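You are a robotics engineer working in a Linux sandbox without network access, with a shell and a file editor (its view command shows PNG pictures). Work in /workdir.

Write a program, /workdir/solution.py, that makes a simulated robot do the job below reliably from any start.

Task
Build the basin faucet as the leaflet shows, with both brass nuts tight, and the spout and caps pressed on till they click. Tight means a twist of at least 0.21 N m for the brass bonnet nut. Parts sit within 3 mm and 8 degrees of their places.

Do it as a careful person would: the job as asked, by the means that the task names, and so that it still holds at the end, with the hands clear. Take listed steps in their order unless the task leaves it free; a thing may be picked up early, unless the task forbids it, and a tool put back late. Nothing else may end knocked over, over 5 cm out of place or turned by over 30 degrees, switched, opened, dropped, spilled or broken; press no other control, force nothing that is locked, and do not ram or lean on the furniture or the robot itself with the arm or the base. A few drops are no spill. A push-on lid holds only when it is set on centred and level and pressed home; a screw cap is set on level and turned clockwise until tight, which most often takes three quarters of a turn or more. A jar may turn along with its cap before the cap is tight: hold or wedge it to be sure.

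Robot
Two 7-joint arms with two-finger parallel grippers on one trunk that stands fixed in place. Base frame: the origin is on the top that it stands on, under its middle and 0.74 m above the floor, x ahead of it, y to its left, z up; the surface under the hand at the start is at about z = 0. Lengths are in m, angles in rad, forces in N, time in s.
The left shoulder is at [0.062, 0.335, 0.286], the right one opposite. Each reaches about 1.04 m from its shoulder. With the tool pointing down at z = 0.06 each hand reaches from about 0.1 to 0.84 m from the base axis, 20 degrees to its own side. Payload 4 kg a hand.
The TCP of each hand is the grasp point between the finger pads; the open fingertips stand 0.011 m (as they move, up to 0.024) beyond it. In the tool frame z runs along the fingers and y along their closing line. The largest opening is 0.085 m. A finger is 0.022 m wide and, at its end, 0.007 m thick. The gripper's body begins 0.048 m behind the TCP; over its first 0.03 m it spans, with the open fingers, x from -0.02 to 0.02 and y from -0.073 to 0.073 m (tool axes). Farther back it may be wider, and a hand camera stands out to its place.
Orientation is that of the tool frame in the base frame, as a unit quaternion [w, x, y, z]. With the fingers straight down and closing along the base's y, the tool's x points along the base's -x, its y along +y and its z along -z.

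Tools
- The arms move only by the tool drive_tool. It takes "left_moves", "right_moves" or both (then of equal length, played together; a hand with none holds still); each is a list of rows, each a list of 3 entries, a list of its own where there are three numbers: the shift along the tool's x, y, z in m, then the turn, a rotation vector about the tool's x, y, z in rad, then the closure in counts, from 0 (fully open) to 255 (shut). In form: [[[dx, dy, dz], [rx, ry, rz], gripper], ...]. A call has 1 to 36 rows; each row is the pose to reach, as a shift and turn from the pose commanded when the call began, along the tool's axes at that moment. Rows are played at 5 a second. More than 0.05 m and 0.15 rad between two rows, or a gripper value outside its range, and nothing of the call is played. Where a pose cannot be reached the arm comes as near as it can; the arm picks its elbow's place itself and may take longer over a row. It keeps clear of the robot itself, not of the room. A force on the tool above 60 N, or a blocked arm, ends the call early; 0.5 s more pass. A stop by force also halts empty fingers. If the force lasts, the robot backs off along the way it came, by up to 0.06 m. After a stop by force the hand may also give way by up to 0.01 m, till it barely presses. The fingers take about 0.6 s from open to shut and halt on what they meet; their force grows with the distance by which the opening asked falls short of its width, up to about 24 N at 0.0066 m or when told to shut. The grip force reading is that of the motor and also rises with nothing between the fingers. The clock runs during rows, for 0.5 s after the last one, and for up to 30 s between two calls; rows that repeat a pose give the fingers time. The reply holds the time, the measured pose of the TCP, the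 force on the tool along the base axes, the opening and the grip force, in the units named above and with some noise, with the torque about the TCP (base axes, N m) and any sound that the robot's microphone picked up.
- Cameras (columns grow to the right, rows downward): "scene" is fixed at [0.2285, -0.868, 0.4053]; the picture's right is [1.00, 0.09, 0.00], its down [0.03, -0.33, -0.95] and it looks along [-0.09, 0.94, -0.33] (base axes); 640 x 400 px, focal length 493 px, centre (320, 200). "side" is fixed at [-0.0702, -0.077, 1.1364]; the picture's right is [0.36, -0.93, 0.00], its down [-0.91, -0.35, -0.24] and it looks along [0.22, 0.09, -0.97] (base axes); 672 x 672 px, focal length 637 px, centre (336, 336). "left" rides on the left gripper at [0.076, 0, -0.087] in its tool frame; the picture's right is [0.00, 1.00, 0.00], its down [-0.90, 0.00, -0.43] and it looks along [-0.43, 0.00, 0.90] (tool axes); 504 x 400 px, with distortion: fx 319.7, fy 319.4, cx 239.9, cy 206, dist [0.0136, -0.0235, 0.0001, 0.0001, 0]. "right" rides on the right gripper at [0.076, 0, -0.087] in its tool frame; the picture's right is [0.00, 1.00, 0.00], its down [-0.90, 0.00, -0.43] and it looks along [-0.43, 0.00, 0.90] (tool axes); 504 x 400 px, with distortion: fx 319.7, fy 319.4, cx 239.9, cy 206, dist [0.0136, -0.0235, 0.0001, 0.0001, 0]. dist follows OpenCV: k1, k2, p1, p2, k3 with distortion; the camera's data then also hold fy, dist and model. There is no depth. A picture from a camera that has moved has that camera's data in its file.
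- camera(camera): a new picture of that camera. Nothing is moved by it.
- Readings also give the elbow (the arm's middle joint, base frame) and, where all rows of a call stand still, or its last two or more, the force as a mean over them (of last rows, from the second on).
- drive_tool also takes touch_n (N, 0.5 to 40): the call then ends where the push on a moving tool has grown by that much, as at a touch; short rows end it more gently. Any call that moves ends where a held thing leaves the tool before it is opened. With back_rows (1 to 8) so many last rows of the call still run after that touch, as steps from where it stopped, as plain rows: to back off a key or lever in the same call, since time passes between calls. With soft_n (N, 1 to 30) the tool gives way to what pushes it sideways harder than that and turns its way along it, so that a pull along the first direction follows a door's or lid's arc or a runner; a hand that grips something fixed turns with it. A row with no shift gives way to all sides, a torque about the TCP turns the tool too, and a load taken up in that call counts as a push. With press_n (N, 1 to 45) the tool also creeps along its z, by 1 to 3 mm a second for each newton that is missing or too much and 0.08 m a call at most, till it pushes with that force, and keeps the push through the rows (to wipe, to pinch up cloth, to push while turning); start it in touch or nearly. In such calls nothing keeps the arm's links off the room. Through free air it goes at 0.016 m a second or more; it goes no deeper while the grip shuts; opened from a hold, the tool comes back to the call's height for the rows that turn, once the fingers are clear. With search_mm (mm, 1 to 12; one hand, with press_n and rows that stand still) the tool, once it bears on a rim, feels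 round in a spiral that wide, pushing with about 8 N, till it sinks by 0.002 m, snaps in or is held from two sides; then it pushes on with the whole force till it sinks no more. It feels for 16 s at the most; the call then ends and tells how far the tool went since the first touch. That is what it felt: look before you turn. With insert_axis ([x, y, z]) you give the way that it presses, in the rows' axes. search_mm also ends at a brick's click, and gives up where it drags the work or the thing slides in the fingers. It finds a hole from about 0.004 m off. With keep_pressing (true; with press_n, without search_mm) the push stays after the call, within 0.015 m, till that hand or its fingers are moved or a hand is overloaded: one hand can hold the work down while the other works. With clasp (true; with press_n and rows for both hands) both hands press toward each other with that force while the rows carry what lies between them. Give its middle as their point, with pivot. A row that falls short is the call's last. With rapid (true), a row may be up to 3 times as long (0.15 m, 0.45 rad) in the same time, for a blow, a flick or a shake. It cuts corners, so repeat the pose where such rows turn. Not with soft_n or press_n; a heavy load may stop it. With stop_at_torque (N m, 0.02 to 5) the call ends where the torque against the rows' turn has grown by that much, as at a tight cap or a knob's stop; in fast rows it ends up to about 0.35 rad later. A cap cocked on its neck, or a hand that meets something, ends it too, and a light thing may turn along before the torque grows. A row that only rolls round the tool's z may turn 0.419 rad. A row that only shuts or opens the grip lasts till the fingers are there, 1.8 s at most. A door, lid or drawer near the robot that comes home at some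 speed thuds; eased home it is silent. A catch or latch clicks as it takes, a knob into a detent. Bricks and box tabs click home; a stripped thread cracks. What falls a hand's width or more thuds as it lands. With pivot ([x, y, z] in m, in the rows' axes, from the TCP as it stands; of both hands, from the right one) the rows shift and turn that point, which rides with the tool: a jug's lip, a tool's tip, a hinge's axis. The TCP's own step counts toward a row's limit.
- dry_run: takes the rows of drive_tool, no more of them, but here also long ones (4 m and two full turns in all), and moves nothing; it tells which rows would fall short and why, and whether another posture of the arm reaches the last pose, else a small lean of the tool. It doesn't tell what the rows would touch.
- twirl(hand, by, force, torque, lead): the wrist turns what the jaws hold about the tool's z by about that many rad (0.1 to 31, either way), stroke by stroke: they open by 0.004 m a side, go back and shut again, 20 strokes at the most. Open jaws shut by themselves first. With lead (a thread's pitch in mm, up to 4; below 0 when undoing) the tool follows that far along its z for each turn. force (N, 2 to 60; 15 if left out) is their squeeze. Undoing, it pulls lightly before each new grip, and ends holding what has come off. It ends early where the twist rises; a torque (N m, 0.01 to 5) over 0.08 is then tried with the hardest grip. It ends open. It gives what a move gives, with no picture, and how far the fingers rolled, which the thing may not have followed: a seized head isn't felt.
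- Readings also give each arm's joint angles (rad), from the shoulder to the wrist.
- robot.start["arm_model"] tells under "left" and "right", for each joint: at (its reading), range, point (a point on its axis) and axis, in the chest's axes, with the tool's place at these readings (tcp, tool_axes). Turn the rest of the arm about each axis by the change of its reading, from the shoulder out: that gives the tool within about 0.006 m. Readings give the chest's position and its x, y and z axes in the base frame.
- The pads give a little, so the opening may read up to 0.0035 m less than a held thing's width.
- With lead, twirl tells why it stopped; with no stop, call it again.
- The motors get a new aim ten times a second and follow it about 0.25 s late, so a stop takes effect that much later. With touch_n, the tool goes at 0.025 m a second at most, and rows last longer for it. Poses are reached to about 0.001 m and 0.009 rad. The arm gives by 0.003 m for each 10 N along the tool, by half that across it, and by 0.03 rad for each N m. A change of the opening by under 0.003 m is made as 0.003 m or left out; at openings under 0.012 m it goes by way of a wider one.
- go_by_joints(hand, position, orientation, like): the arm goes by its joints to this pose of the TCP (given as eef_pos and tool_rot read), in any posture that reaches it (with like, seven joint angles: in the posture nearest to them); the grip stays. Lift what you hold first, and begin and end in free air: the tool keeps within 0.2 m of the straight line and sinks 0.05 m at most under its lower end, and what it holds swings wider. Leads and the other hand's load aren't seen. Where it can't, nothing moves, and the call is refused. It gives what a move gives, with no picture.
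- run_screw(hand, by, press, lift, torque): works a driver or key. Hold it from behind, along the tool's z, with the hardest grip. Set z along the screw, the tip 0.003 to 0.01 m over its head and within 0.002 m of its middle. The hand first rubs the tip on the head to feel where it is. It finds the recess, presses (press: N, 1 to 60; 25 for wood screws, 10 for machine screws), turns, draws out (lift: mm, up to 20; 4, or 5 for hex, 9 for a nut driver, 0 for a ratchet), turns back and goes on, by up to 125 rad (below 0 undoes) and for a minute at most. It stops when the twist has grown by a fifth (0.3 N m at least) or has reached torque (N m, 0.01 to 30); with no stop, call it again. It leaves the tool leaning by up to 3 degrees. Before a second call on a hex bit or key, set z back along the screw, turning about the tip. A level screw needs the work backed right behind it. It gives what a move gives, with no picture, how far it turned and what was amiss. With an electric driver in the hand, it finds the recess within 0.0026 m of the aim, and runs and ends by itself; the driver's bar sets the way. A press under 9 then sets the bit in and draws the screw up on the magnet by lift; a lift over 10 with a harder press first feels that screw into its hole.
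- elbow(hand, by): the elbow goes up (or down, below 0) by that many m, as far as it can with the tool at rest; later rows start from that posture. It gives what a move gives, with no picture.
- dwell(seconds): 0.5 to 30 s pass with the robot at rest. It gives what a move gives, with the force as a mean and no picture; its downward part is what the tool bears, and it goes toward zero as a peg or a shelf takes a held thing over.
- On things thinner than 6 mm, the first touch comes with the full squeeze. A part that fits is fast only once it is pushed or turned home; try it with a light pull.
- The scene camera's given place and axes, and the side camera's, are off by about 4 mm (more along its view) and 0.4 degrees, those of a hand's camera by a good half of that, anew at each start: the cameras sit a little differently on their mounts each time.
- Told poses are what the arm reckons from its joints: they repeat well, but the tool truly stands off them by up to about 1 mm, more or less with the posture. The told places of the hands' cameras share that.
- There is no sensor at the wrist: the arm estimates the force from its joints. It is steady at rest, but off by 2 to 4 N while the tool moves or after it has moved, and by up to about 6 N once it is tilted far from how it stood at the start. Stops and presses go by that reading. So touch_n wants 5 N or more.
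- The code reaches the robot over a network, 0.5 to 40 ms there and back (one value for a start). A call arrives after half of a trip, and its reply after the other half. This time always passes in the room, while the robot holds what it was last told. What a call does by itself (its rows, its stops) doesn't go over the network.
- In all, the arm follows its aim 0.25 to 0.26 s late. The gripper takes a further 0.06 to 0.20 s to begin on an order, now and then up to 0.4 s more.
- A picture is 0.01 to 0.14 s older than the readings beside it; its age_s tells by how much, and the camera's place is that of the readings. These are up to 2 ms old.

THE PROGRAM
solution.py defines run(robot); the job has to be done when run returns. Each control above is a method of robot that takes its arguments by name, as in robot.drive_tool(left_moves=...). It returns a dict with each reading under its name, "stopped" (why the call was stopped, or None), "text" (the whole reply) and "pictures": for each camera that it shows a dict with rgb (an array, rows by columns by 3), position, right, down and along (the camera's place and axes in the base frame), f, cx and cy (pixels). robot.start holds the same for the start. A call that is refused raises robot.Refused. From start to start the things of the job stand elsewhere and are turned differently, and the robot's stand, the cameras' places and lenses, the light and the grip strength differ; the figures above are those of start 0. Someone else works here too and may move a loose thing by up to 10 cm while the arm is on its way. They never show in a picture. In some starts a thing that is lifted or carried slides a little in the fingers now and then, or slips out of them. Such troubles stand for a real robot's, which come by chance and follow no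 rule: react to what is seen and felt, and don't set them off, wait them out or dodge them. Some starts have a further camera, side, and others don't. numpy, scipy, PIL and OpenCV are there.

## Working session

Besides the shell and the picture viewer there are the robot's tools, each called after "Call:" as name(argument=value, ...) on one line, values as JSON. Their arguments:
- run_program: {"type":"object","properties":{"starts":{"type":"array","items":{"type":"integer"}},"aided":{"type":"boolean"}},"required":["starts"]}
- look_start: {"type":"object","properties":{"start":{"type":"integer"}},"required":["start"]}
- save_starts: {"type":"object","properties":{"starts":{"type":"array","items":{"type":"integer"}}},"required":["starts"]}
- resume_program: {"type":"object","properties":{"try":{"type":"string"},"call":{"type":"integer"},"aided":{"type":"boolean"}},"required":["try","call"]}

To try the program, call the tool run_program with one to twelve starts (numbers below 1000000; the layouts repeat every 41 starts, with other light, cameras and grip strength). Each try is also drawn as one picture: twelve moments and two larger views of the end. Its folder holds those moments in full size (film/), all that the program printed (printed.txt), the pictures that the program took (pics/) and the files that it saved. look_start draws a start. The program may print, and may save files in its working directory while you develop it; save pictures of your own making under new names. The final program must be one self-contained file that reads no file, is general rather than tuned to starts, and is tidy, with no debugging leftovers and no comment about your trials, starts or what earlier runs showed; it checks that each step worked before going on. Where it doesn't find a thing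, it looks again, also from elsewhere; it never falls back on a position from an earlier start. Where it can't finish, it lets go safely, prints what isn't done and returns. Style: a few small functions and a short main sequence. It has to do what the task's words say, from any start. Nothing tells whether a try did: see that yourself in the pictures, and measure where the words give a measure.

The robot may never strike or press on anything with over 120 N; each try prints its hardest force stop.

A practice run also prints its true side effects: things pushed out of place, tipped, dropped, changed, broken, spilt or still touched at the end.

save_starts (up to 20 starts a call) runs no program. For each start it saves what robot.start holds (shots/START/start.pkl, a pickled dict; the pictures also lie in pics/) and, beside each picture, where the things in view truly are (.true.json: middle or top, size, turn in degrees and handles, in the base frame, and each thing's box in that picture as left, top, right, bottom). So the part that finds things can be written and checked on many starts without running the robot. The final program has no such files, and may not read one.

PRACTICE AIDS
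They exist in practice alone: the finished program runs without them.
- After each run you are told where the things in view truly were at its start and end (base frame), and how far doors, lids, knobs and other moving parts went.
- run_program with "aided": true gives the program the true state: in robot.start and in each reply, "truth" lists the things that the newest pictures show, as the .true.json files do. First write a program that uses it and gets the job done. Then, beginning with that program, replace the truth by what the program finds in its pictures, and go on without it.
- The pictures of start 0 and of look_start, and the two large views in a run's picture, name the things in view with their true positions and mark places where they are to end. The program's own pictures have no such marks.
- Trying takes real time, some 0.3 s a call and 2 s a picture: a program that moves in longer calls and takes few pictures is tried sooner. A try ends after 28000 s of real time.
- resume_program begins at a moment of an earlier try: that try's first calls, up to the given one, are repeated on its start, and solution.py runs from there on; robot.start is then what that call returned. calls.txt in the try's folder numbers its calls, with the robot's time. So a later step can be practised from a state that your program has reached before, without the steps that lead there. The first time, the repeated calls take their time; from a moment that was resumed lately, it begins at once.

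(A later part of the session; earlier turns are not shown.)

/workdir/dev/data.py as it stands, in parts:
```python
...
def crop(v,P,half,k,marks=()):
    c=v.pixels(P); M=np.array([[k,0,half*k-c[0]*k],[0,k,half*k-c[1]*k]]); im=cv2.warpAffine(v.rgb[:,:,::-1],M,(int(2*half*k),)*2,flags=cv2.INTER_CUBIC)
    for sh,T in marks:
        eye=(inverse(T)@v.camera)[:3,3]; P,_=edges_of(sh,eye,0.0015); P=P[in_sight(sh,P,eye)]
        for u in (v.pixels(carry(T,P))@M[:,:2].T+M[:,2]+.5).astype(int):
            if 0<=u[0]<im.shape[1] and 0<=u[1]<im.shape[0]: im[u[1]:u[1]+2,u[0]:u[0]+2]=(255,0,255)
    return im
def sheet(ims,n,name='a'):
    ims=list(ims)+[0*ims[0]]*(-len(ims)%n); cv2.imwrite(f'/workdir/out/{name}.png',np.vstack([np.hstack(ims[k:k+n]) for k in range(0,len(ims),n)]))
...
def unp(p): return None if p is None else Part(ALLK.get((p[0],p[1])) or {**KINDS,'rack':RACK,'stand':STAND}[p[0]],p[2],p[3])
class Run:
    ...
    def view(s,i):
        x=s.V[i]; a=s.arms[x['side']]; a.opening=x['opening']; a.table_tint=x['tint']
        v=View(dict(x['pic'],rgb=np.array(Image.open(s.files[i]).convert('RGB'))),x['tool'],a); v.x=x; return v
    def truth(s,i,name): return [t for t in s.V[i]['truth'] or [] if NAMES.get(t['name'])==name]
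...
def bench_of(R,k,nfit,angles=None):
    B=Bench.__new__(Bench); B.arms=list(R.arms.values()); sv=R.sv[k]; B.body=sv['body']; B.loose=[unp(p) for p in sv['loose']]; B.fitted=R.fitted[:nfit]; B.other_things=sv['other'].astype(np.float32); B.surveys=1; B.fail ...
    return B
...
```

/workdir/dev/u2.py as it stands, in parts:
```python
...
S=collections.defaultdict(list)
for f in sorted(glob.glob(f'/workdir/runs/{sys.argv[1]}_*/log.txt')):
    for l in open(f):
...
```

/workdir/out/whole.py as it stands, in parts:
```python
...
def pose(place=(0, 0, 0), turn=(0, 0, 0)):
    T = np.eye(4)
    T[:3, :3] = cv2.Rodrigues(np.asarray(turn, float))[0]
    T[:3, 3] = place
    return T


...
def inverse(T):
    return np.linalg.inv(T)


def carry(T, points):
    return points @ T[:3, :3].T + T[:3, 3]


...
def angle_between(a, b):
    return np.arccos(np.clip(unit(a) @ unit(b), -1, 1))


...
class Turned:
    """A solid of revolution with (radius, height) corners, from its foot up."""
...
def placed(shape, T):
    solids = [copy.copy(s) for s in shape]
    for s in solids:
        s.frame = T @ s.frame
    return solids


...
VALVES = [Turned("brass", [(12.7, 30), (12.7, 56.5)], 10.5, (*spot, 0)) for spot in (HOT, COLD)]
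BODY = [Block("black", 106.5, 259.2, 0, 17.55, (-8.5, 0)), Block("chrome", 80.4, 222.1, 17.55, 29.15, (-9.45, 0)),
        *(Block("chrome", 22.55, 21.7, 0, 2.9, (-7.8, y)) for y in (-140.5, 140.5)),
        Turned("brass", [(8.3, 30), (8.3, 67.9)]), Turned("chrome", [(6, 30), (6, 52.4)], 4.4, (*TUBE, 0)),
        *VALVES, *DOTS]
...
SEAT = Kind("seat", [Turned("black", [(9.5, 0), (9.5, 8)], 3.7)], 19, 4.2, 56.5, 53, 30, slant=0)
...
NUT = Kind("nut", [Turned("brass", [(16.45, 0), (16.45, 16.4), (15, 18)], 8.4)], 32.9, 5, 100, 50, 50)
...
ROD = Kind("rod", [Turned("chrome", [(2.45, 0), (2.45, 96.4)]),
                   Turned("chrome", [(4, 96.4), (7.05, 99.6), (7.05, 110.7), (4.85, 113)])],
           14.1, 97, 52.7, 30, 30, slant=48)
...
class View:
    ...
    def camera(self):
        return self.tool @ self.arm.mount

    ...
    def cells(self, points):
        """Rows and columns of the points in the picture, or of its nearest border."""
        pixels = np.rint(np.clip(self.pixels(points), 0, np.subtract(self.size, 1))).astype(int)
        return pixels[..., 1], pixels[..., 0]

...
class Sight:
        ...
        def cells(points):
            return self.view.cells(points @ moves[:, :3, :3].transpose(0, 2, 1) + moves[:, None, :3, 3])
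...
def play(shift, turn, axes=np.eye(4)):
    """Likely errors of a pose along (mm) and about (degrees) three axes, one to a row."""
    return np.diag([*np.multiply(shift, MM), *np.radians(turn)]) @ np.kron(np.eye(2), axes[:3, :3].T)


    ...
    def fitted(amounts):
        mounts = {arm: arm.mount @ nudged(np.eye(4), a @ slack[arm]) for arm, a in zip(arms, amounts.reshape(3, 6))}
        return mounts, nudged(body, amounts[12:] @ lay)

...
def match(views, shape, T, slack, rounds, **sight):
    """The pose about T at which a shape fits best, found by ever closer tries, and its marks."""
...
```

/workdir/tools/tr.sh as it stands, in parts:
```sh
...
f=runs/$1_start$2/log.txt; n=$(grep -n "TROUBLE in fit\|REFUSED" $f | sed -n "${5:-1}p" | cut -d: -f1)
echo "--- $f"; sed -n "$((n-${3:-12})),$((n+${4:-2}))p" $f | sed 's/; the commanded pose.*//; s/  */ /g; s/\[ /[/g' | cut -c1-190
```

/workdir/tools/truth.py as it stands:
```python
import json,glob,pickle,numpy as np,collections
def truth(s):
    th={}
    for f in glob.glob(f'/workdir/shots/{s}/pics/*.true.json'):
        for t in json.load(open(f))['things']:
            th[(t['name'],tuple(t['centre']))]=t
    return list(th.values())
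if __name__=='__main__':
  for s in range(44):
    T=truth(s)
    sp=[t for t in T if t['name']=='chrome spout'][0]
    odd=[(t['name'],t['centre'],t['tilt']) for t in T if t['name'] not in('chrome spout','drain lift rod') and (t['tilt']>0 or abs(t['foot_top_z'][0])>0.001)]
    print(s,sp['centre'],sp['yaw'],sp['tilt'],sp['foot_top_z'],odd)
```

```bash
cd /workdir && sed -n '/= 15 rod/,$p' runs/022_start120/log.txt | grep -v "drive . [12] \[-*0. *-*0. *-*0.\]\|^      [a-z]" | sed 's/; the commanded pose.*//; s/  */ /g; s/\[ /[/g' | cut -c1-175 | tail -52 | head -48
```

```text
 905 1552.7 choose_way= left slant 0 goal [343.7 260.04 29.6 ] cpu 0.2
 906 1564.6 . go_by r -> [497.3 -263. 924.1] F [2.2 -4. -2.1] o 19.2 miss 0.6 dq 0.01
 907 1566.9 . go_by l -> [600.7 378.6 535.7] F [0.1 -1.4 1.4] o 19.6 miss 0.9 dq 0.12
 908 1569.1 . go_by l -> [406.7 449.3 216.2] F [-0.2 -1.2 1.1] o 19.6 miss 0.6 dq 0.04
 911 1574.6 . drive l 14 [0. 0. 0.] -> [406.8 449.5 215.8] F [0.1 0. 1.7] o 27.6 
 914 1579.0 . drive l 14 [-0. 0. 0.] -> [406.8 449.4 216.1] F [0.6 1.6 1.7] o 27.6 
 916 1580.0 sighted rod [406.16 449.26 5.2 ] 0.32
 916 1580.0 review= v162 v163 [406.16 449.26 5.2 ] true-est [-3.16 0.74 -0.7 ] yaw -78.0/101 tilt 4/0 cpu 0.1
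 916 1580.0 grasp 
 917 1581.4 . drive l 2 [-0.63 0.36 54.8 ] -> [405.9 448.3 161.1] F [0.8 0.5 2.1] o 27.6 
 918 1583.5 . drive l 8 [-0. 0. 35.] {'touch_n': 8} -> [406.1 448.2 126.5] F [-0.8 0.5 0.8] o 27.6 
 922 1586.5 feel_load= v164 [0.7 -0. 121.3] [-0.09 -0.14] true-est [-2.34 0.11 -0.7 ] yaw -78.0/101 tilt 4/0 cpu 0.3
 923 1588.3 . drive l 5 [-0. 0. -40.] -> [406.4 448.4 166.9] F [0. 0.5 -0.1] o 13.6 
 923 1588.3 set_on 
 923 1588.3 line_up 
 924 1590.5 . go_by l -> [343.1 258.7 218.4] F [-0.2 1.4 1.4] o 13.6 miss 1.1 dq 0.05
 925 1593.8 . drive l 14 [0. 0. 0.] -> [343.8 259.1 218.3] F [-1. 0.6 1. ] o 13.6 
 928 1598.2 . drive l 14 [0. -0. 0.] -> [343.3 259.4 218.3] F [-0.4 -0.2 1.1] o 13.6 
 930 1599.2 as_seen= v165 v166 [-0.45 0.09 0.29] -0.05 cpu 0.3
 931 1600.9 . drive l 4 [-0.35 0.03 37.71] -> [342.9 259.4 180.4] F [0.1 0.7 2.2] o 13.6 
 933 1601.9 feel_load= v167 [0.7 -0. 121.3] [-0.09 -0.14] true-est [-1.62 1.49 0.1 ] yaw -120.0/60 tilt 3/0 cpu 0.2
 933 1601.9 slip_in 
 934 1603.1 . drive l 2 [0.01 0.01 5.5 ] -> [342.7 259.2 175.1] F [0.5 0.5 3.1] o 13.6 
 935 1604.0 . drive l 2 [-0.11 -0.66 0. ] -> [342.5 260.2 174.9] F [0.3 1.2 2.8] o 13.6 
 936 1604.9 . drive l 2 [0.25 0.07 -0. ] -> [342.5 260.1 175. ] F [0.3 1.1 2.8] o 13.6 
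 937 1605.8 . drive l 2 [0.23 -0.01 -0. ] -> [342.5 260.1 175. ] F [0.2 1.2 2.9] o 13.6 
 938 1606.7 . drive l 2 [0.23 -0.01 -0. ] -> [343.6 260.4 175. ] F [0.3 1.8 3.4] o 13.6 
 939 1607.6 . drive l 2 [-0.56 0.45 0. ] -> [342.7 258.9 174.8] F [0. 2.3 2.3] o 13.6 
 940 1608.8 . drive l 8 [0.05 0.04 23.6 ] {'touch_n': 6} -> [343. 259.3 173.4] F [-0.9 1. 2.1] o 13.6 STOP: stopped in row 3 (left hand): the force on the tool changed by as m
 942 1626.9 . drive l 7 [-0.14 0.14 19.81] {'touch_n': 6} -> [341.8 256.7 170.9] F [-0.5 0.9 1.4] o 13.6 STOP: stopped in row 2 (left hand): the force on the tool changed by a
 943 1628.0 . drive l 3 [-0.03 -0.07 -12.1 ] -> [340.9 256.7 182.6] F [0. 0.8 -1.1] o 13.6 
 943 1628.0 line_up 
 944 1629.2 . go_by l -> [343.5 259.2 218.6] F [-1.1 -0.7 -1.4] o 13.6 miss 0.7 dq 0.07
 945 1632.6 . drive l 14 [0. 0. 0.] -> [343.7 259. 218.7] F [-1.1 -0.1 0.8] o 13.6 
 948 1637.0 . drive l 14 [0. -0. 0.] -> [343.6 259. 219.1] F [0.6 -0.1 1. ] o 13.6 
 950 1638.0 as_seen= v168 v169 [-0.31 0.31 0.52] -0.05 cpu 0.3
 951 1639.8 . drive l 4 [-0.3 -0.22 37.48] -> [342.7 259.6 180.9] F [-1.1 -0.3 2.4] o 13.6 
 953 1640.8 feel_load= v170 [0.85 0.13 122.48] [-1.19 -0.41] true-est [-2.45 1. 3.89] yaw -119.0/59 tilt 6/1 cpu 0.3
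 953 1640.8 slip_in 
 954 1642.0 . drive l 2 [2.23 0.45 4.33] -> [345.1 258.6 176.8] F [-1.2 -0.4 2.8] o 13.6 
 955 1642.9 . drive l 2 [-0.27 -0.19 0.01] -> [344.9 258.6 176.6] F [-1.2 -0.4 3.1] o 13.6 
 956 1643.8 . drive l 2 [-0.11 -0.23 0. ] -> [345. 258.6 176.6] F [-1.4 -0.4 3.1] o 13.6 
 957 1644.7 . drive l 2 [-0.19 -0.21 0.01] -> [344.5 259.6 176.5] F [-1.2 -0.5 3. ] o 13.6 
 958 1645.6 . drive l 2 [0.4 0.46 -0.01] -> [344.9 258.6 176.6] F [-0.3 -0.1 2.4] o 13.6 
 959 1646.5 . drive l 2 [-0.11 -0.23 0. ] -> [344.8 258.7 176.5] F [-0.3 0.1 2.4] o 13.6 
 960 1648.8 . drive l 9 [0.51 0.16 24.19] {'touch_n': 6} -> [344.6 258.5 151.9] F [0.5 1.6 1.2] o 13.6 
 960 1648.8 let_go 
 963 1652.0 . drive l 4 [0. 0. -30.] -> [345. 258.6 182.9] F [-0.3 0.2 1.2] o 25.9 
```

```bash
cd /workdir/dev && cat > u5.py <<'E'
from data import *
R=Run('022_start120'); ims=[]
for i in (162,163,164,165,166,167):
    v=R.view(i); t=R.truth(i,'rod')[0]; c=np.array(t['centre']); print(i,c,t['tilt'],t['foot_top_z'])
    ims.append(crop(v,c-(0,0,.01) if i<165 else c-(0,0,.04),70,3))
sheet(ims,3)
E
python u5.py; grep -n "TROUBLE in fit" -B6 ../runs/022_start116/log.txt | sed 's/  */ /g' | cut -c1-150; grep " rod \[" ../runs/022*/log.txt | sed 's/  */ /g; s/.*start//' | grep -v sighted | awk -F'[]]' '{print substr($1,1,3) $2 $3}' | cut -c1-80 | awk '!s[$1]++'
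```

```text
162 [0.403 0.45  0.061] 4 [0.004, 0.118]
163 [0.403 0.45  0.061] 4 [0.004, 0.118]
164 [0.404 0.449 0.061] 4 [0.004, 0.118]
165 [0.346 0.261 0.153] 3 [0.097, 0.21]
166 [0.342 0.261 0.154] 3 [0.097, 0.21]
167 [0.342 0.261 0.116] 3 [0.059, 0.173]
751- 762 1332.5 . drive l 2 [0. 0. 0.] -> [ 291.4 -199. 116.1] F [ 0.5 2.4 -0.8] o 18.7 
752- 763 1335.9 . drive l 14 [0. 0. 0.] -> [ 291.9 -199. 115.7] F [0.9 1.8 0.6] o 18.7 
753- 766 1340.4 . drive l 14 [0. 0. 0.] -> [ 291.1 -198.9 116.3] F [1.5 1.9 0.1] o 18.7 
754- 768 1341.4 sighted rod [ 278.96 -242.61 7.02] 0.03
755- 768 1341.4 TROUBLE in review the rod is no longer where it was
756- 768 1341.4 TROUBLE in take the rod is no longer where it was
757: 768 1341.4 TROUBLE in fit the rod is no longer where it was
112 0.22 true-est [ 6.51 -0.61 -0.5  yaw -95.0/55 tilt 4/0 cpu 9.1
113 0.20 true-est [ 2.17 -0.54 0.5  yaw -91.0/91 tilt 2/0 cpu 55.3
114 0.13 true-est [ 1.89 -0.59 0.5  yaw -84.0/98 tilt 2/0 cpu 53.1
115 0.50 true-est [ 2.32 -1.42 0.5  yaw -109.0/71 tilt 2/0 cpu 18.5
116 0.16 true-est [ 87.01 470.15 57.41 yaw -93.0/151 tilt 2/91 cpu 59.1
117 0.29 true-est [ 0.42 -1.85 0.5  yaw -172.0/8 tilt 2/0 cpu 64.2
118 0.23 true-est [ 2.12 -0.6 0.5  yaw -101.0/79 tilt 2/0 cpu 64.2
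119 0.24 true-est [1.05 0.27 0.5  yaw -79.0/101 tilt 2/0 cpu 59.1
120 0.21 true-est [-395.19 160.5 54.37 yaw -79.0/-9 tilt 2/93 cpu 56.3
121 0.21 true-est [ 1.01 -0. 0.5  yaw -67.0/113 tilt 2/0 cpu 56.8
122 0.29 true-est [ 1.43 -0.21 0.5  yaw -90.0/90 tilt 2/0 cpu 57.7
123 0.30 true-est [ 0.75 -0.22 0.5  yaw -98.0/82 tilt 2/0 cpu 57.1
```

View /workdir/out/a.png

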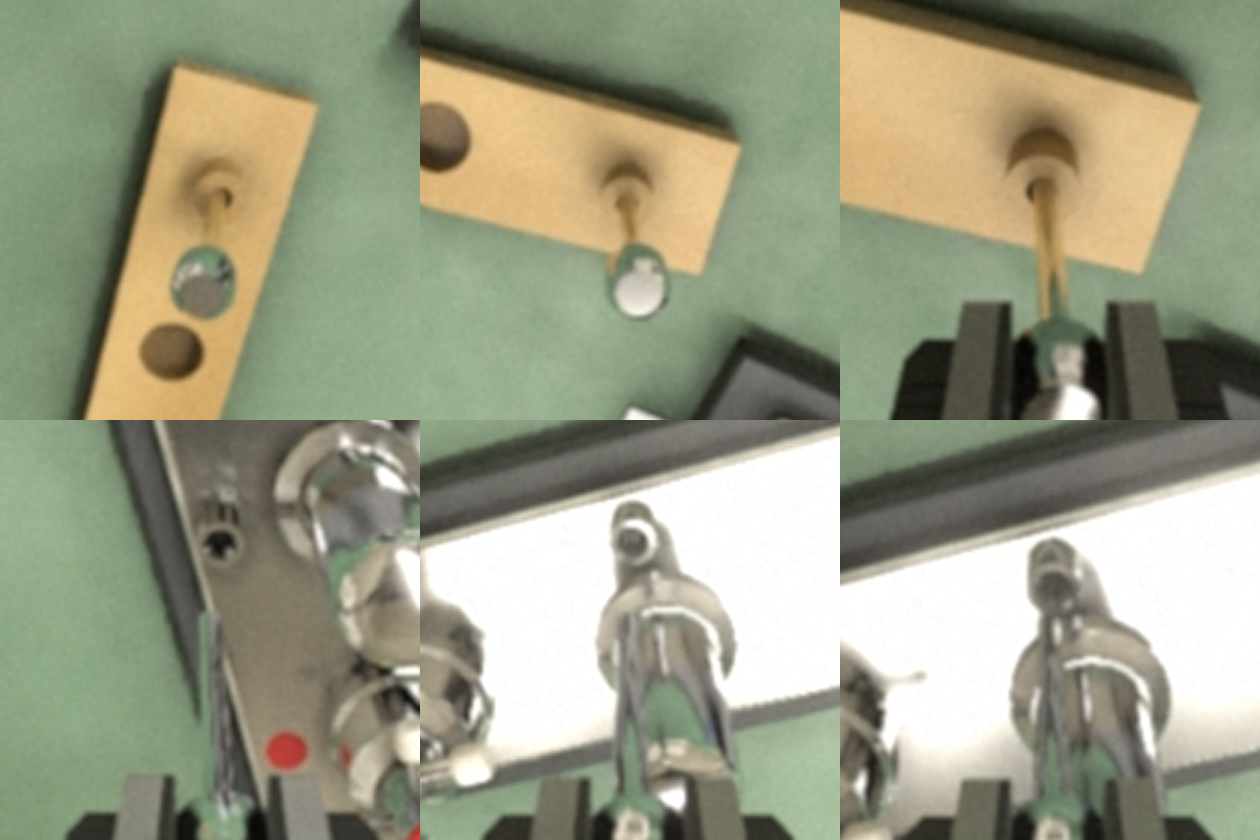

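```bash
cd /workdir/dev && cat > u6.py <<'E'
from data import *
ims=[]
for s in (112,113,116,117,119,120,121,123):
    R=Run(f'022_start{s}')
    for step in (0,1):
        i=[i for i,x in enumerate(R.V) if x['stack'][-1:]==['check'] and x['step']==step][0]
        v=R.view(i); c=carry(R.body,VALVES[step].frame[:3,3]+.05*Z); ims.append(crop(v,c,26,3))
    for spot in (0,1):
        c=carry(R.body,VALVES[spot].frame[:3,3]+.05*Z)
        idx=[i for i,x in enumerate(R.V[:24]) if x['stack'][-1:]==['survey']][14:]
        vs=sorted([R.view(i) for i in idx],key=lambda v:angle_between(v.camera[:3,3]-c,Z)); ims.append(crop(vs[0],c,26,3))
sheet(ims,8)
E
python u6.py
```

```text
(no output)
```

View /workdir/out/a.png

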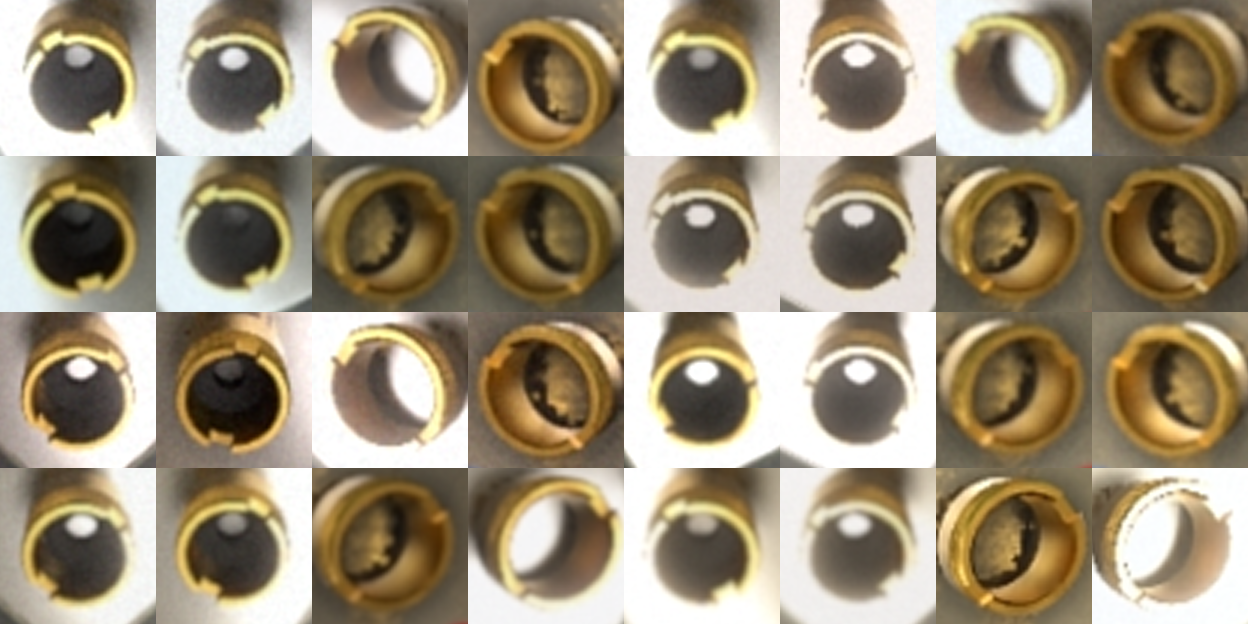

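```bash
cd /workdir/dev && cat > u7.py <<'E'
from data import *
for d in sorted(glob.glob(f'/workdir/runs/{sys.argv[1]}_*')):
    R=Run(os.path.basename(d)); prev=None; out=[]
    for i,x in enumerate(R.V):
        ld=x['load']
        if ld is None: prev=None; continue
        ts=R.truth(i,ld[0])
        if not ts: continue
        P=x['tool']@ld[2]; t=min(ts,key=lambda t:np.linalg.norm(np.array(t['centre'])-P[:3,3]))
        c=carry(inverse(x['tool']),np.array(t['centre']))*1e3
        if prev is not None and prev[0]==(ld[0],x['side']) and np.linalg.norm(c-prev[1])>2.4:
            est=[(y.get('felt') or y['load'])[2][:3,3]*1e3 for y in R.V[i:i+3] if y['load']]
            out.append(f"{ld[0]} v{i} {x['stack'][-1][:7]} d{(c-prev[1]).round(0)} est{(est[-1]-prev[2]).round(0)}")
        prev=((ld[0],x['side']),c,(x.get('felt') or ld)[2][:3,3]*1e3)
    print(d[-3:],' | '.join(out).replace('. ',' ').replace('  ',' '))
E
python u7.py 022
```

```text
112 spout v102 line_up d[ 1 -0 3.] est[ 0 -1 1.] | rod v156 line_up d[-1 -1 -4.] est[-0 -0 -1.]
113 red cartridge v42 line_up d[-0 0 3.] est[-0 -0 0.] | collar v116 feel_lo d[-1 3 78.] est[0 0 0.] | rod v179 feel_lo d[ 65 25 133.] est[0 0 0.]
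114 
115 seat v67 feel_lo d[-1 0 71.] est[0 0 0.]
116 
117 
118 nut v83 feel_lo d[ -3 24 101.] est[0 0 0.]
119 
120 rod v168 line_up d[-2 -1 -2.] est[0 0 1.]
121 cover v72 feel_lo d[ -1 -1 110.] est[0 0 0.] | spout v117 feel_lo d[ 1 -0 2.] est[ 1 0 -5.] | spout v152 feel_lo d[ 1 -0 3.] est[36 0 65.]
122 seat v32 feel_lo d[-1 -1 72.] est[0 0 0.]
123 
```

```bash
cd /workdir && for s in 112 113 116 117 119 120 121 123; do echo == $s; awk '/= 10 spout/{p=1} /= 11 handle/{p=0} p' runs/022_start$s/log.txt | grep "choose_way=\|review=\|feel_load=\|check=\|snap\|press_n\|search" | sed 's/; the commanded pose.*//; s/  */ /g; s/\[ /[/g; s/cpu.*//; s/^ *[0-9]* [0-9.]* //' | cut -c1-135 | head -9; done
```

```text
== 112
choose_way= right slant 90 goal [460. 0. 250.] THEN left slant 0 goal [303.77 59.99 48.08] 
review= v95 v96 [426.01 -480.02 16.02] true-est [-1.18 2.27 -1.15] yaw 169.0/169 tilt 90/90 
feel_load= v97 [36.28 0. 14.14] [-57.29 0.2 ] true-est [-1.27 2.31 -1.07] yaw 169.0/169 tilt 90/90 
feel_load= v98 [36.28 0. 14.14] [-57.29 0.2 ] true-est [-0.49 1.88 0.87] yaw -89.0/-180 tilt 45/45 
feel_load= v100 [0.45 0. 77.59] [-0.15 -0.39] true-est [0.01 -0.07 2.6 ] yaw -89.0/179 tilt 45/45 
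feel_load= v103 [0.56 -0.53 78.19] [-0.77 0.36] true-est [0.82 -1.26 -1.24] yaw -89.0/-180 tilt 5/1 
. drive l 1 [-0. -0. 0.] {'search_mm': 3, 'press_n': 9} -> [300.9 61.5 123.4] F [0.1 1.7 1.8] o 30.0 STOP: stopped in row 1 (left hand)
. drive l 6 [0. 0. 0.] {'press_n': 10} -> [301.1 61.2 122.4] F [-1.2 3.3 10.3] o 30.0 
. drive l 6 [-0. -0. 0.] {'press_n': 15} -> [303.7 60.6 121.6] F [1. 3.6 14.2] o 30.0 heard: snap
== 113
choose_way= right slant 90 goal [460. 0. 330.] THEN left slant 0 goal [304.79 60. 47.97] 
review= v138 v139 [437.44 -322.82 22.34] true-est [2.58 2.74 0.06] yaw -1.0/107 tilt 98/93 
feel_load= v140 [-35.51 0.22 9.6 ] [57.06 -0.25] true-est [2.92 2.79 0.26] yaw -1.0/107 tilt 98/98 
feel_load= v141 [-35.51 0.22 9.6 ] [57.06 -0.25] true-est [-1.96 1.41 3.03] yaw -90.0/-180 tilt 45/45 
feel_load= v143 [0.45 0. 77.54] [-0.04 0.24] true-est [-2.01 3.1 2.07] yaw -90.0/-180 tilt 45/45 
feel_load= v146 [0.45 0. 77.54] [-0.04 0.24] true-est [-2.56 0.9 2.87] yaw -90.0/-180 tilt 1/0 
. drive l 6 [0. 0. 0.] {'press_n': 10} -> [304.6 59.4 121.9] F [-2.4 2.4 9.3] o 30.0 
. drive l 6 [0. 0. 0.] {'press_n': 15} -> [304.7 59.4 121.7] F [-3.6 2.6 15.8] o 30.0 
. drive l 6 [0. 0. 0.] {'press_n': 20} -> [304.4 59.9 120.9] F [-3.1 3.9 19.2] o 30.0 heard: snap
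== 116
choose_way= left slant 99 goal [460. 0. 250.] THEN right slant 0 goal [304.69 59.74 48.02] 
review= v97 v98 [502.78 -60.43 23.21] true-est [-1.45 -3. -0.77] yaw -138.0/-74 tilt 96/96 
feel_load= v99 [-34.08 0. 8.03] [56.59 -0.38] true-est [-2.72 -2.49 -0.75] yaw -137.0/-74 tilt 96/96 
feel_load= v100 [-34.08 0. 8.03] [56.59 -0.38] true-est [1.24 -2.27 2.11] yaw 113.0/-0 tilt 53/53 
feel_load= v102 [0.56 0. 77.01] [-0.02 -0.12] true-est [1.29 -2.25 2.76] yaw 114.0/-1 tilt 53/53 
feel_load= v105 [0.56 0. 77.01] [-0.02 -0.12] true-est [-0.85 0.43 1.63] yaw -90.0/180 tilt 1/0 
. drive r 6 [-0. 0. 0.] {'press_n': 10} -> [303.5 60.3 122.2] F [-3. -3. 8.9] o 30.0 
. drive r 6 [-0. -0. 0.] {'press_n': 15} -> [303.9 59.7 121.2] F [-4.2 -4.5 12.7] o 30.0 heard: snap
check= v106 [0.33 0.97 0.63] true-est [-1.69 0.21 2.98] yaw -90.0/180 tilt 0/0 
== 117
choose_way= left slant 81 goal [360. 0. 330.] THEN right slant 0 goal [509.61 45.21 47.75] 
review= v102 v103 [181.92 -187.79 14.56] true-est [-1.15 2.38 -0.68] yaw -128.0/176 tilt 80/80 
feel_load= v104 [37. 0. 19.86] [-56.59 0.13] true-est [-2.15 2.38 -0.68] yaw -128.0/176 tilt 81/80 
feel_load= v105 [37. 0. 19.86] [-56.59 0.13] true-est [0.6 -3.35 2.14] yaw 66.0/-23 tilt 41/41 
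feel_load= v107 [-0.07 0.73 75.83] [0.44 -0.74] true-est [1.53 -1.34 1.14] yaw 66.0/-24 tilt 41/41 
feel_load= v110 [-0.07 0.73 75.83] [0.44 -0.74] true-est [-0.22 2.09 1.08] yaw -180.0/90 tilt 1/0 
. drive r 6 [-0. 0. 0.] {'press_n': 10} -> [509.9 46.6 122.4] F [-0.6 -2.7 9.5] o 29.9 
. drive r 6 [-0. 0. 0.] {'press_n': 15} -> [509.7 45.5 121.2] F [-3.1 -4.7 14.2] o 29.9 heard: snap
check= v111 [0.34 0.98 0.72] true-est [0.36 1.8 3.25] yaw -180.0/90 tilt 0/0 
== 119
choose_way= right slant 90 goal [460. 0. 330.] THEN left slant 0 goal [305.12 -40.12 47.99] 
review= v115 v116 [362.16 -349.67 16.77] true-est [-0.49 3.32 -0.86] yaw -160.0/145 tilt 81/84 
feel_load= v117 [-35.94 -0. 13.88] [57.3 -0.12] true-est [-0.05 3.01 -0.81] yaw -160.0/145 tilt 81/84 
feel_load= v118 [-35.94 -0. 13.88] [57.3 -0.12] true-est [-2.27 1.8 1.38] yaw -92.0/-180 tilt 42/45 
feel_load= v120 [0.17 0. 77.9 ] [-0.05 0.06] true-est [-2.37 2.09 0.13] yaw -92.0/179 tilt 43/44 
feel_load= v123 [0.17 0. 77.9 ] [-0.05 0.06] true-est [-2.28 1.51 1.34] yaw -91.0/180 tilt 1/0 
. drive l 6 [-0. -0. 0.] {'press_n': 10} -> [305.2 -40.8 124.2] F [-1.2 0.8 9.8] o 30.0 
. drive l 6 [-0. 0. 0.] {'press_n': 15} -> [305.1 -40.8 124.1] F [-1.7 1.1 15.2] o 30.0 
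. drive l 6 [-0. 0. 0.] {'press_n': 20} -> [305.2 -40.1 122.6] F [-3.6 3.8 19.2] o 30.0 heard: snap
== 120
choose_way= left slant 90 goal [460. 0. 250.] THEN right slant 0 goal [304.7 260.01 47.6 ] 
review= v110 v111 [263.46 23.6 16.71] true-est [0.37 3.05 -0.84] yaw 149.0/149 tilt 90/92 
feel_load= v112 [35.87 -0.03 14.16] [-57.27 0.04] true-est [0.21 3.15 -0.92] yaw 149.0/149 tilt 90/91 
feel_load= v113 [35.87 -0.03 14.16] [-57.27 0.04] true-est [2.43 -2.22 2.83] yaw 110.0/-0 tilt 49/49 
feel_load= v115 [2.42 0.72 78.57] [-2.63 -0.36] true-est [1.67 -2.94 4.06] yaw 110.0/0 tilt 49/49 
feel_load= v118 [1.13 -0.27 76.89] [-0.03 0. ] true-est [-3.43 -0.12 -0.12] yaw -89.0/-179 tilt 2/3 
. drive r 6 [0. 0. 0.] {'press_n': 10} -> [304.5 259.9 123.9] F [-0.4 -5.7 10.5] o 30.1 
. drive r 6 [0. 0. 0.] {'press_n': 15} -> [305.5 259.9 122.9] F [-1. -8.9 15.7] o 30.1 heard: snap
check= v119 [0.37 0.98 0.72] true-est [-1.69 0.05 3.41] yaw -90.0/-180 tilt 0/0 
== 121
choose_way= left slant 90 goal [460. 0. 330.] THEN right slant 0 goal [254.95 -89.8 47.9 ] 
review= v114 v115 [340.87 -237.51 12.93] true-est [-3.41 -1.73 0.24] yaw -30.0/150 tilt 90/89 
feel_load= v116 [-35.64 -0. 13.77] [57.3 0.11] true-est [-3.22 -1.94 0.24] yaw -30.0/150 tilt 90/89 
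feel_load= v117 [-35.07 0.21 8.91] [56.17 -0.4 ] true-est [-1.71 -1.67 3.73] yaw -84.0/-180 tilt 49/56 
feel_load= v119 [-35.07 0.21 8.91] [56.17 -0.4 ] true-est [-1.81 -1.97 2.43] yaw -83.0/-180 tilt 50/56 
feel_load= v120 [-35.07 0.21 8.91] [56.17 -0.4 ] true-est [-2.99 -1.44 1.09] yaw -86.0/150 tilt 83/89 
choose_way= left slant 90 goal [360. 0. 330.] THEN right slant 0 goal [254.95 -89.8 47.9 ] 
review= v149 v150 [341.33 -236.25 12.82] true-est [-3.3 -1.88 -0.06] yaw -29.0/152 tilt 90/90 
feel_load= v151 [-36.07 -0. 13.46] [57.3 -0.06] true-est [-3.05 -2.01 -0.06] yaw -29.0/152 tilt 90/90 
== 123
choose_way= left slant 90 goal [460. 0. 250.] THEN right slant 0 goal [304.94 160.04 47.62] 
review= v98 v99 [292.24 -110.42 16.68] true-est [-2.66 2.21 -0.86] yaw -179.0/-179 tilt 90/93 
feel_load= v100 [36.49 0. 13.24] [-57.3 -0.13] true-est [-1.71 3.31 -0.86] yaw -179.0/-179 tilt 90/93 
feel_load= v101 [36.49 0. 13.24] [-57.3 -0.13] true-est [0.95 -2.34 3.36] yaw 109.0/0 tilt 47/49 
feel_load= v103 [0.12 0. 77.36] [-0.05 0.25] true-est [1.01 -3.05 1.93] yaw 110.0/-0 tilt 48/49 
feel_load= v106 [0.12 0. 77.36] [-0.05 0.25] true-est [-1.06 1.5 2.59] yaw -91.0/-180 tilt 1/0 
. drive r 6 [0. 0. -0.] {'press_n': 10} -> [304.5 160.4 122. ] F [-1.5 -1.5 10. ] o 30.0 
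. drive r 6 [0. -0. 0.] {'press_n': 15} -> [304.6 160.7 121.8] F [-2.2 -3.3 15.3] o 30.0 
. drive r 6 [0. -0. 0.] {'press_n': 20} -> [304.7 160.1 120.7] F [-1.4 -5. 20.2] o 30.0 heard: snap
```

```bash
cd /workdir/dev && cat > u8.py <<'E'
from data import *
R=Run(sys.argv[1]); ims=[]
for i in map(int,sys.argv[2:]):
    v=R.view(i); x=v.x; marks=[]
    p=unp(x.get('felt') or x['load'])
    if p: marks.append((p.kind.shape,v.tool@p.pose))
    elif x.get('part'): p=unp(x['part']); marks.append((p.kind.shape,p.pose))
    ims.append(crop(v,carry(v.camera,np.array([0,0,.2])),200,1.05,marks))
sheet(ims,3)
E
python u8.py 022_start121 116 117 118 152 153 154 155 157 158
```

```text
(no output)
```

View /workdir/out/a.png

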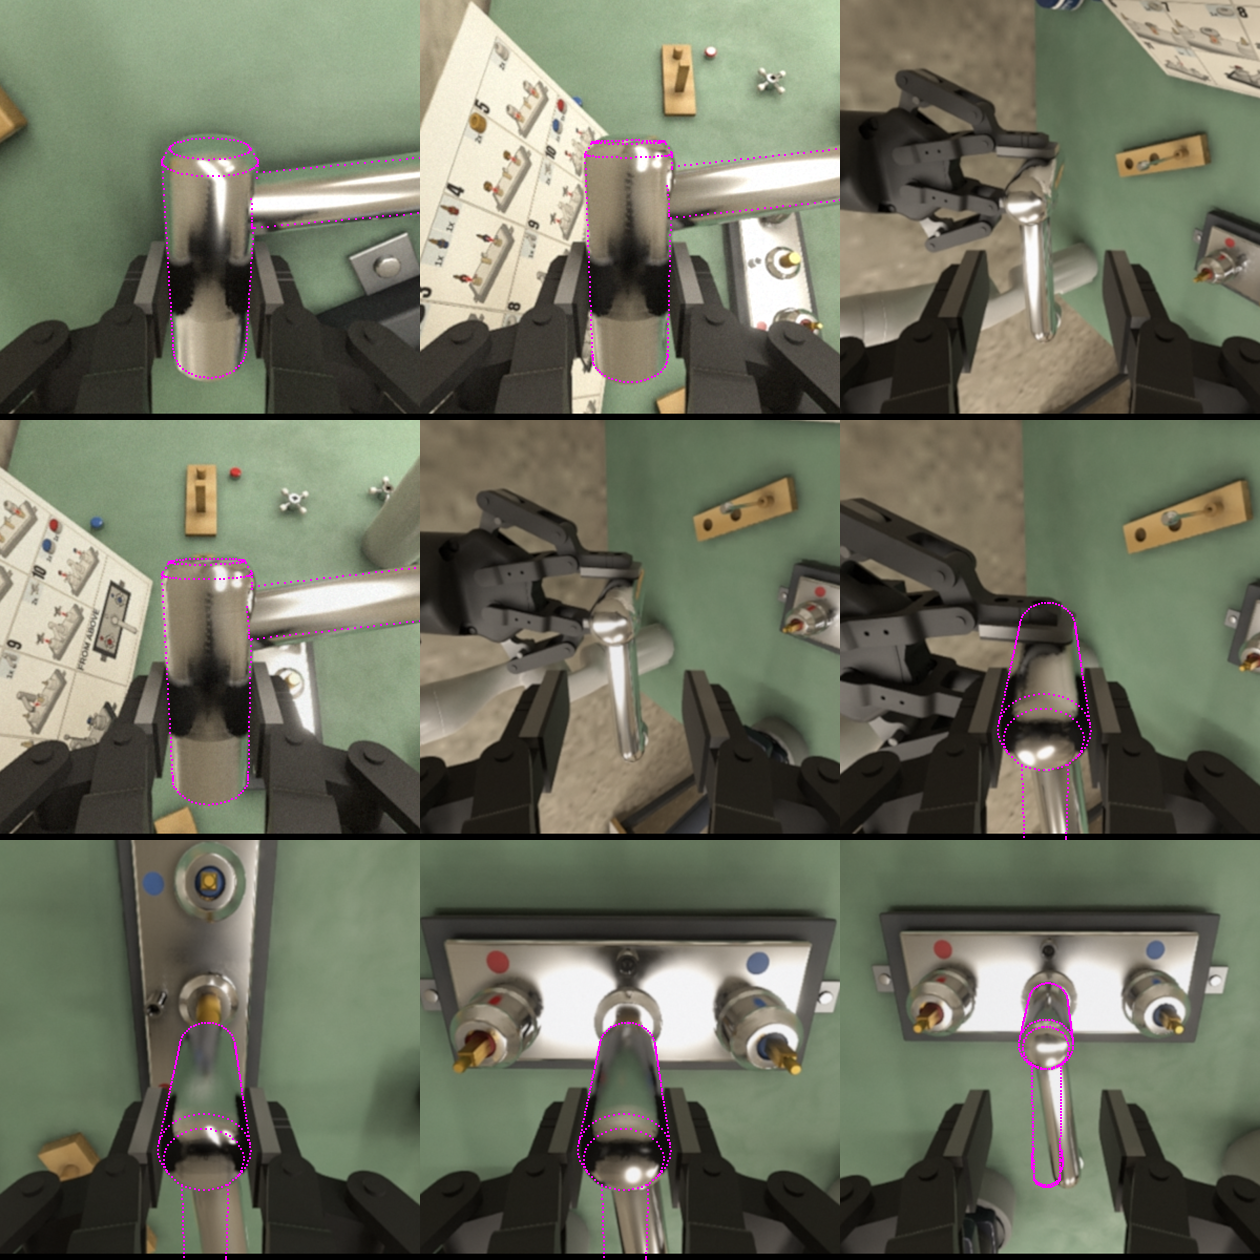

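```bash
cd /workdir/dev && cat > u9.py <<'E'
from data import *
MOUTH=[Turned("black",[(9,26),(9,26.4)])]
res=collections.defaultdict(lambda:([],[]))
for s in (112,113,116,117,119,120,121,123):
    R=Run(f'022_start{s}'); B=bench_of(R,0,0)
    for k,part in enumerate(R.fitted):
        if part.kind is ROD: continue
        screens=placed(BODY,R.body)+[x for p in R.fitted[:k] for x in p.solids]
        shape=MOUTH if part.kind is SEAT else part.kind.shape
        pos=[i for i,x in enumerate(R.V) if x['stack'][-1:]==['check'] and x['step']==k]
        if part.kind is NUT: pos=[i for i,x in enumerate(R.V) if 'line_up' in x['stack'] and x['step']==k+1][:1]
        neg=[i for i,x in enumerate(R.V) if x['stack'][-1:]==['check'] and x['step']<k][-2:]
        if k<2: neg=list(range(14,20))
        for j,idx in enumerate((pos,neg)):
            for i in idx:
                v=R.view(i)
                if not v.clear[v.cells(part.pose[:3,3])] and j: continue
                T,m=match([v],shape,part.pose,play((.7,.7,.5),(0,0,1)),2,screens=screens)
                res[part.kind.name.split()[-1]][j].append(m[:2])
for k,(p,n) in res.items():
    p,n=np.array(p),np.array(n)
    f=lambda a:np.percentile(a,[0,15,50,85,100]).round(2)
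    print(k,len(p),len(n),'edge+',f(p[:,0]),'-',f(n[:,0]),'\n      paint+',f(p[:,1]),'-',f(n[:,1]))
E
python u9.py
```

```text
seat 16 96 edge+ [0.3  0.33 0.41 0.45 0.52] - [0.08 0.26 0.33 0.45 0.5 ] 
      paint+ [0.04 0.32 0.64 0.83 0.91] - [0.01 0.01 0.14 0.32 0.76]
cartridge 16 27 edge+ [0.38 0.41 0.43 0.46 0.5 ] - [0.06 0.07 0.14 0.17 0.21] 
      paint+ [0.52 0.72 0.82 0.9  0.92] - [0.03 0.05 0.1  0.16 0.35]
nut 16 32 edge+ [0.   0.3  0.5  0.55 0.62] - [-0.01  0.02  0.17  0.29  0.34] 
      paint+ [0.   0.42 0.96 0.98 0.99] - [0.29 0.52 0.57 0.67 0.77]
cover 16 24 edge+ [0.31 0.42 0.49 0.52 0.67] - [-0.02  0.02  0.1   0.15  0.18] 
      paint+ [0.93 0.93 0.95 0.98 0.99] - [0.18 0.26 0.6  0.7  0.92]
bushing 8 15 edge+ [0.37 0.44 0.5  0.68 0.68] - [-0.05  0.06  0.14  0.27  0.29] 
      paint+ [0.61 0.68 0.79 0.85 0.92] - [0.01 0.02 0.2  0.75 0.8 ]
collar 8 16 edge+ [0.6  0.62 0.63 0.65 0.66] - [-0.04 -0.02  0.1   0.16  0.22] 
      paint+ [0.87 0.98 1.   1.01 1.01] - [0.58 0.61 0.98 1.   1.01]
spout 8 16 edge+ [0.26 0.38 0.39 0.41 0.41] - [0.02 0.03 0.07 0.12 0.13] 
      paint+ [0.8  0.94 0.97 0.98 0.98] - [0.15 0.15 0.22 0.44 0.57]
handle 15 19 edge+ [0.18 0.19 0.21 0.25 0.29] - [-0.05 -0.02 -0.    0.    0.02] 
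      paint+ [0.88 0.94 0.96 0.99 0.99] - [0.31 0.33 0.41 0.53 0.56]
cap 14 16 edge+ [0.33 0.35 0.41 0.45 0.49] - [0.04 0.07 0.09 0.14 0.18] 
      paint+ [0.58 0.8  0.89 0.92 0.96] - [0.02 0.02 0.02 0.04 0.18]
```

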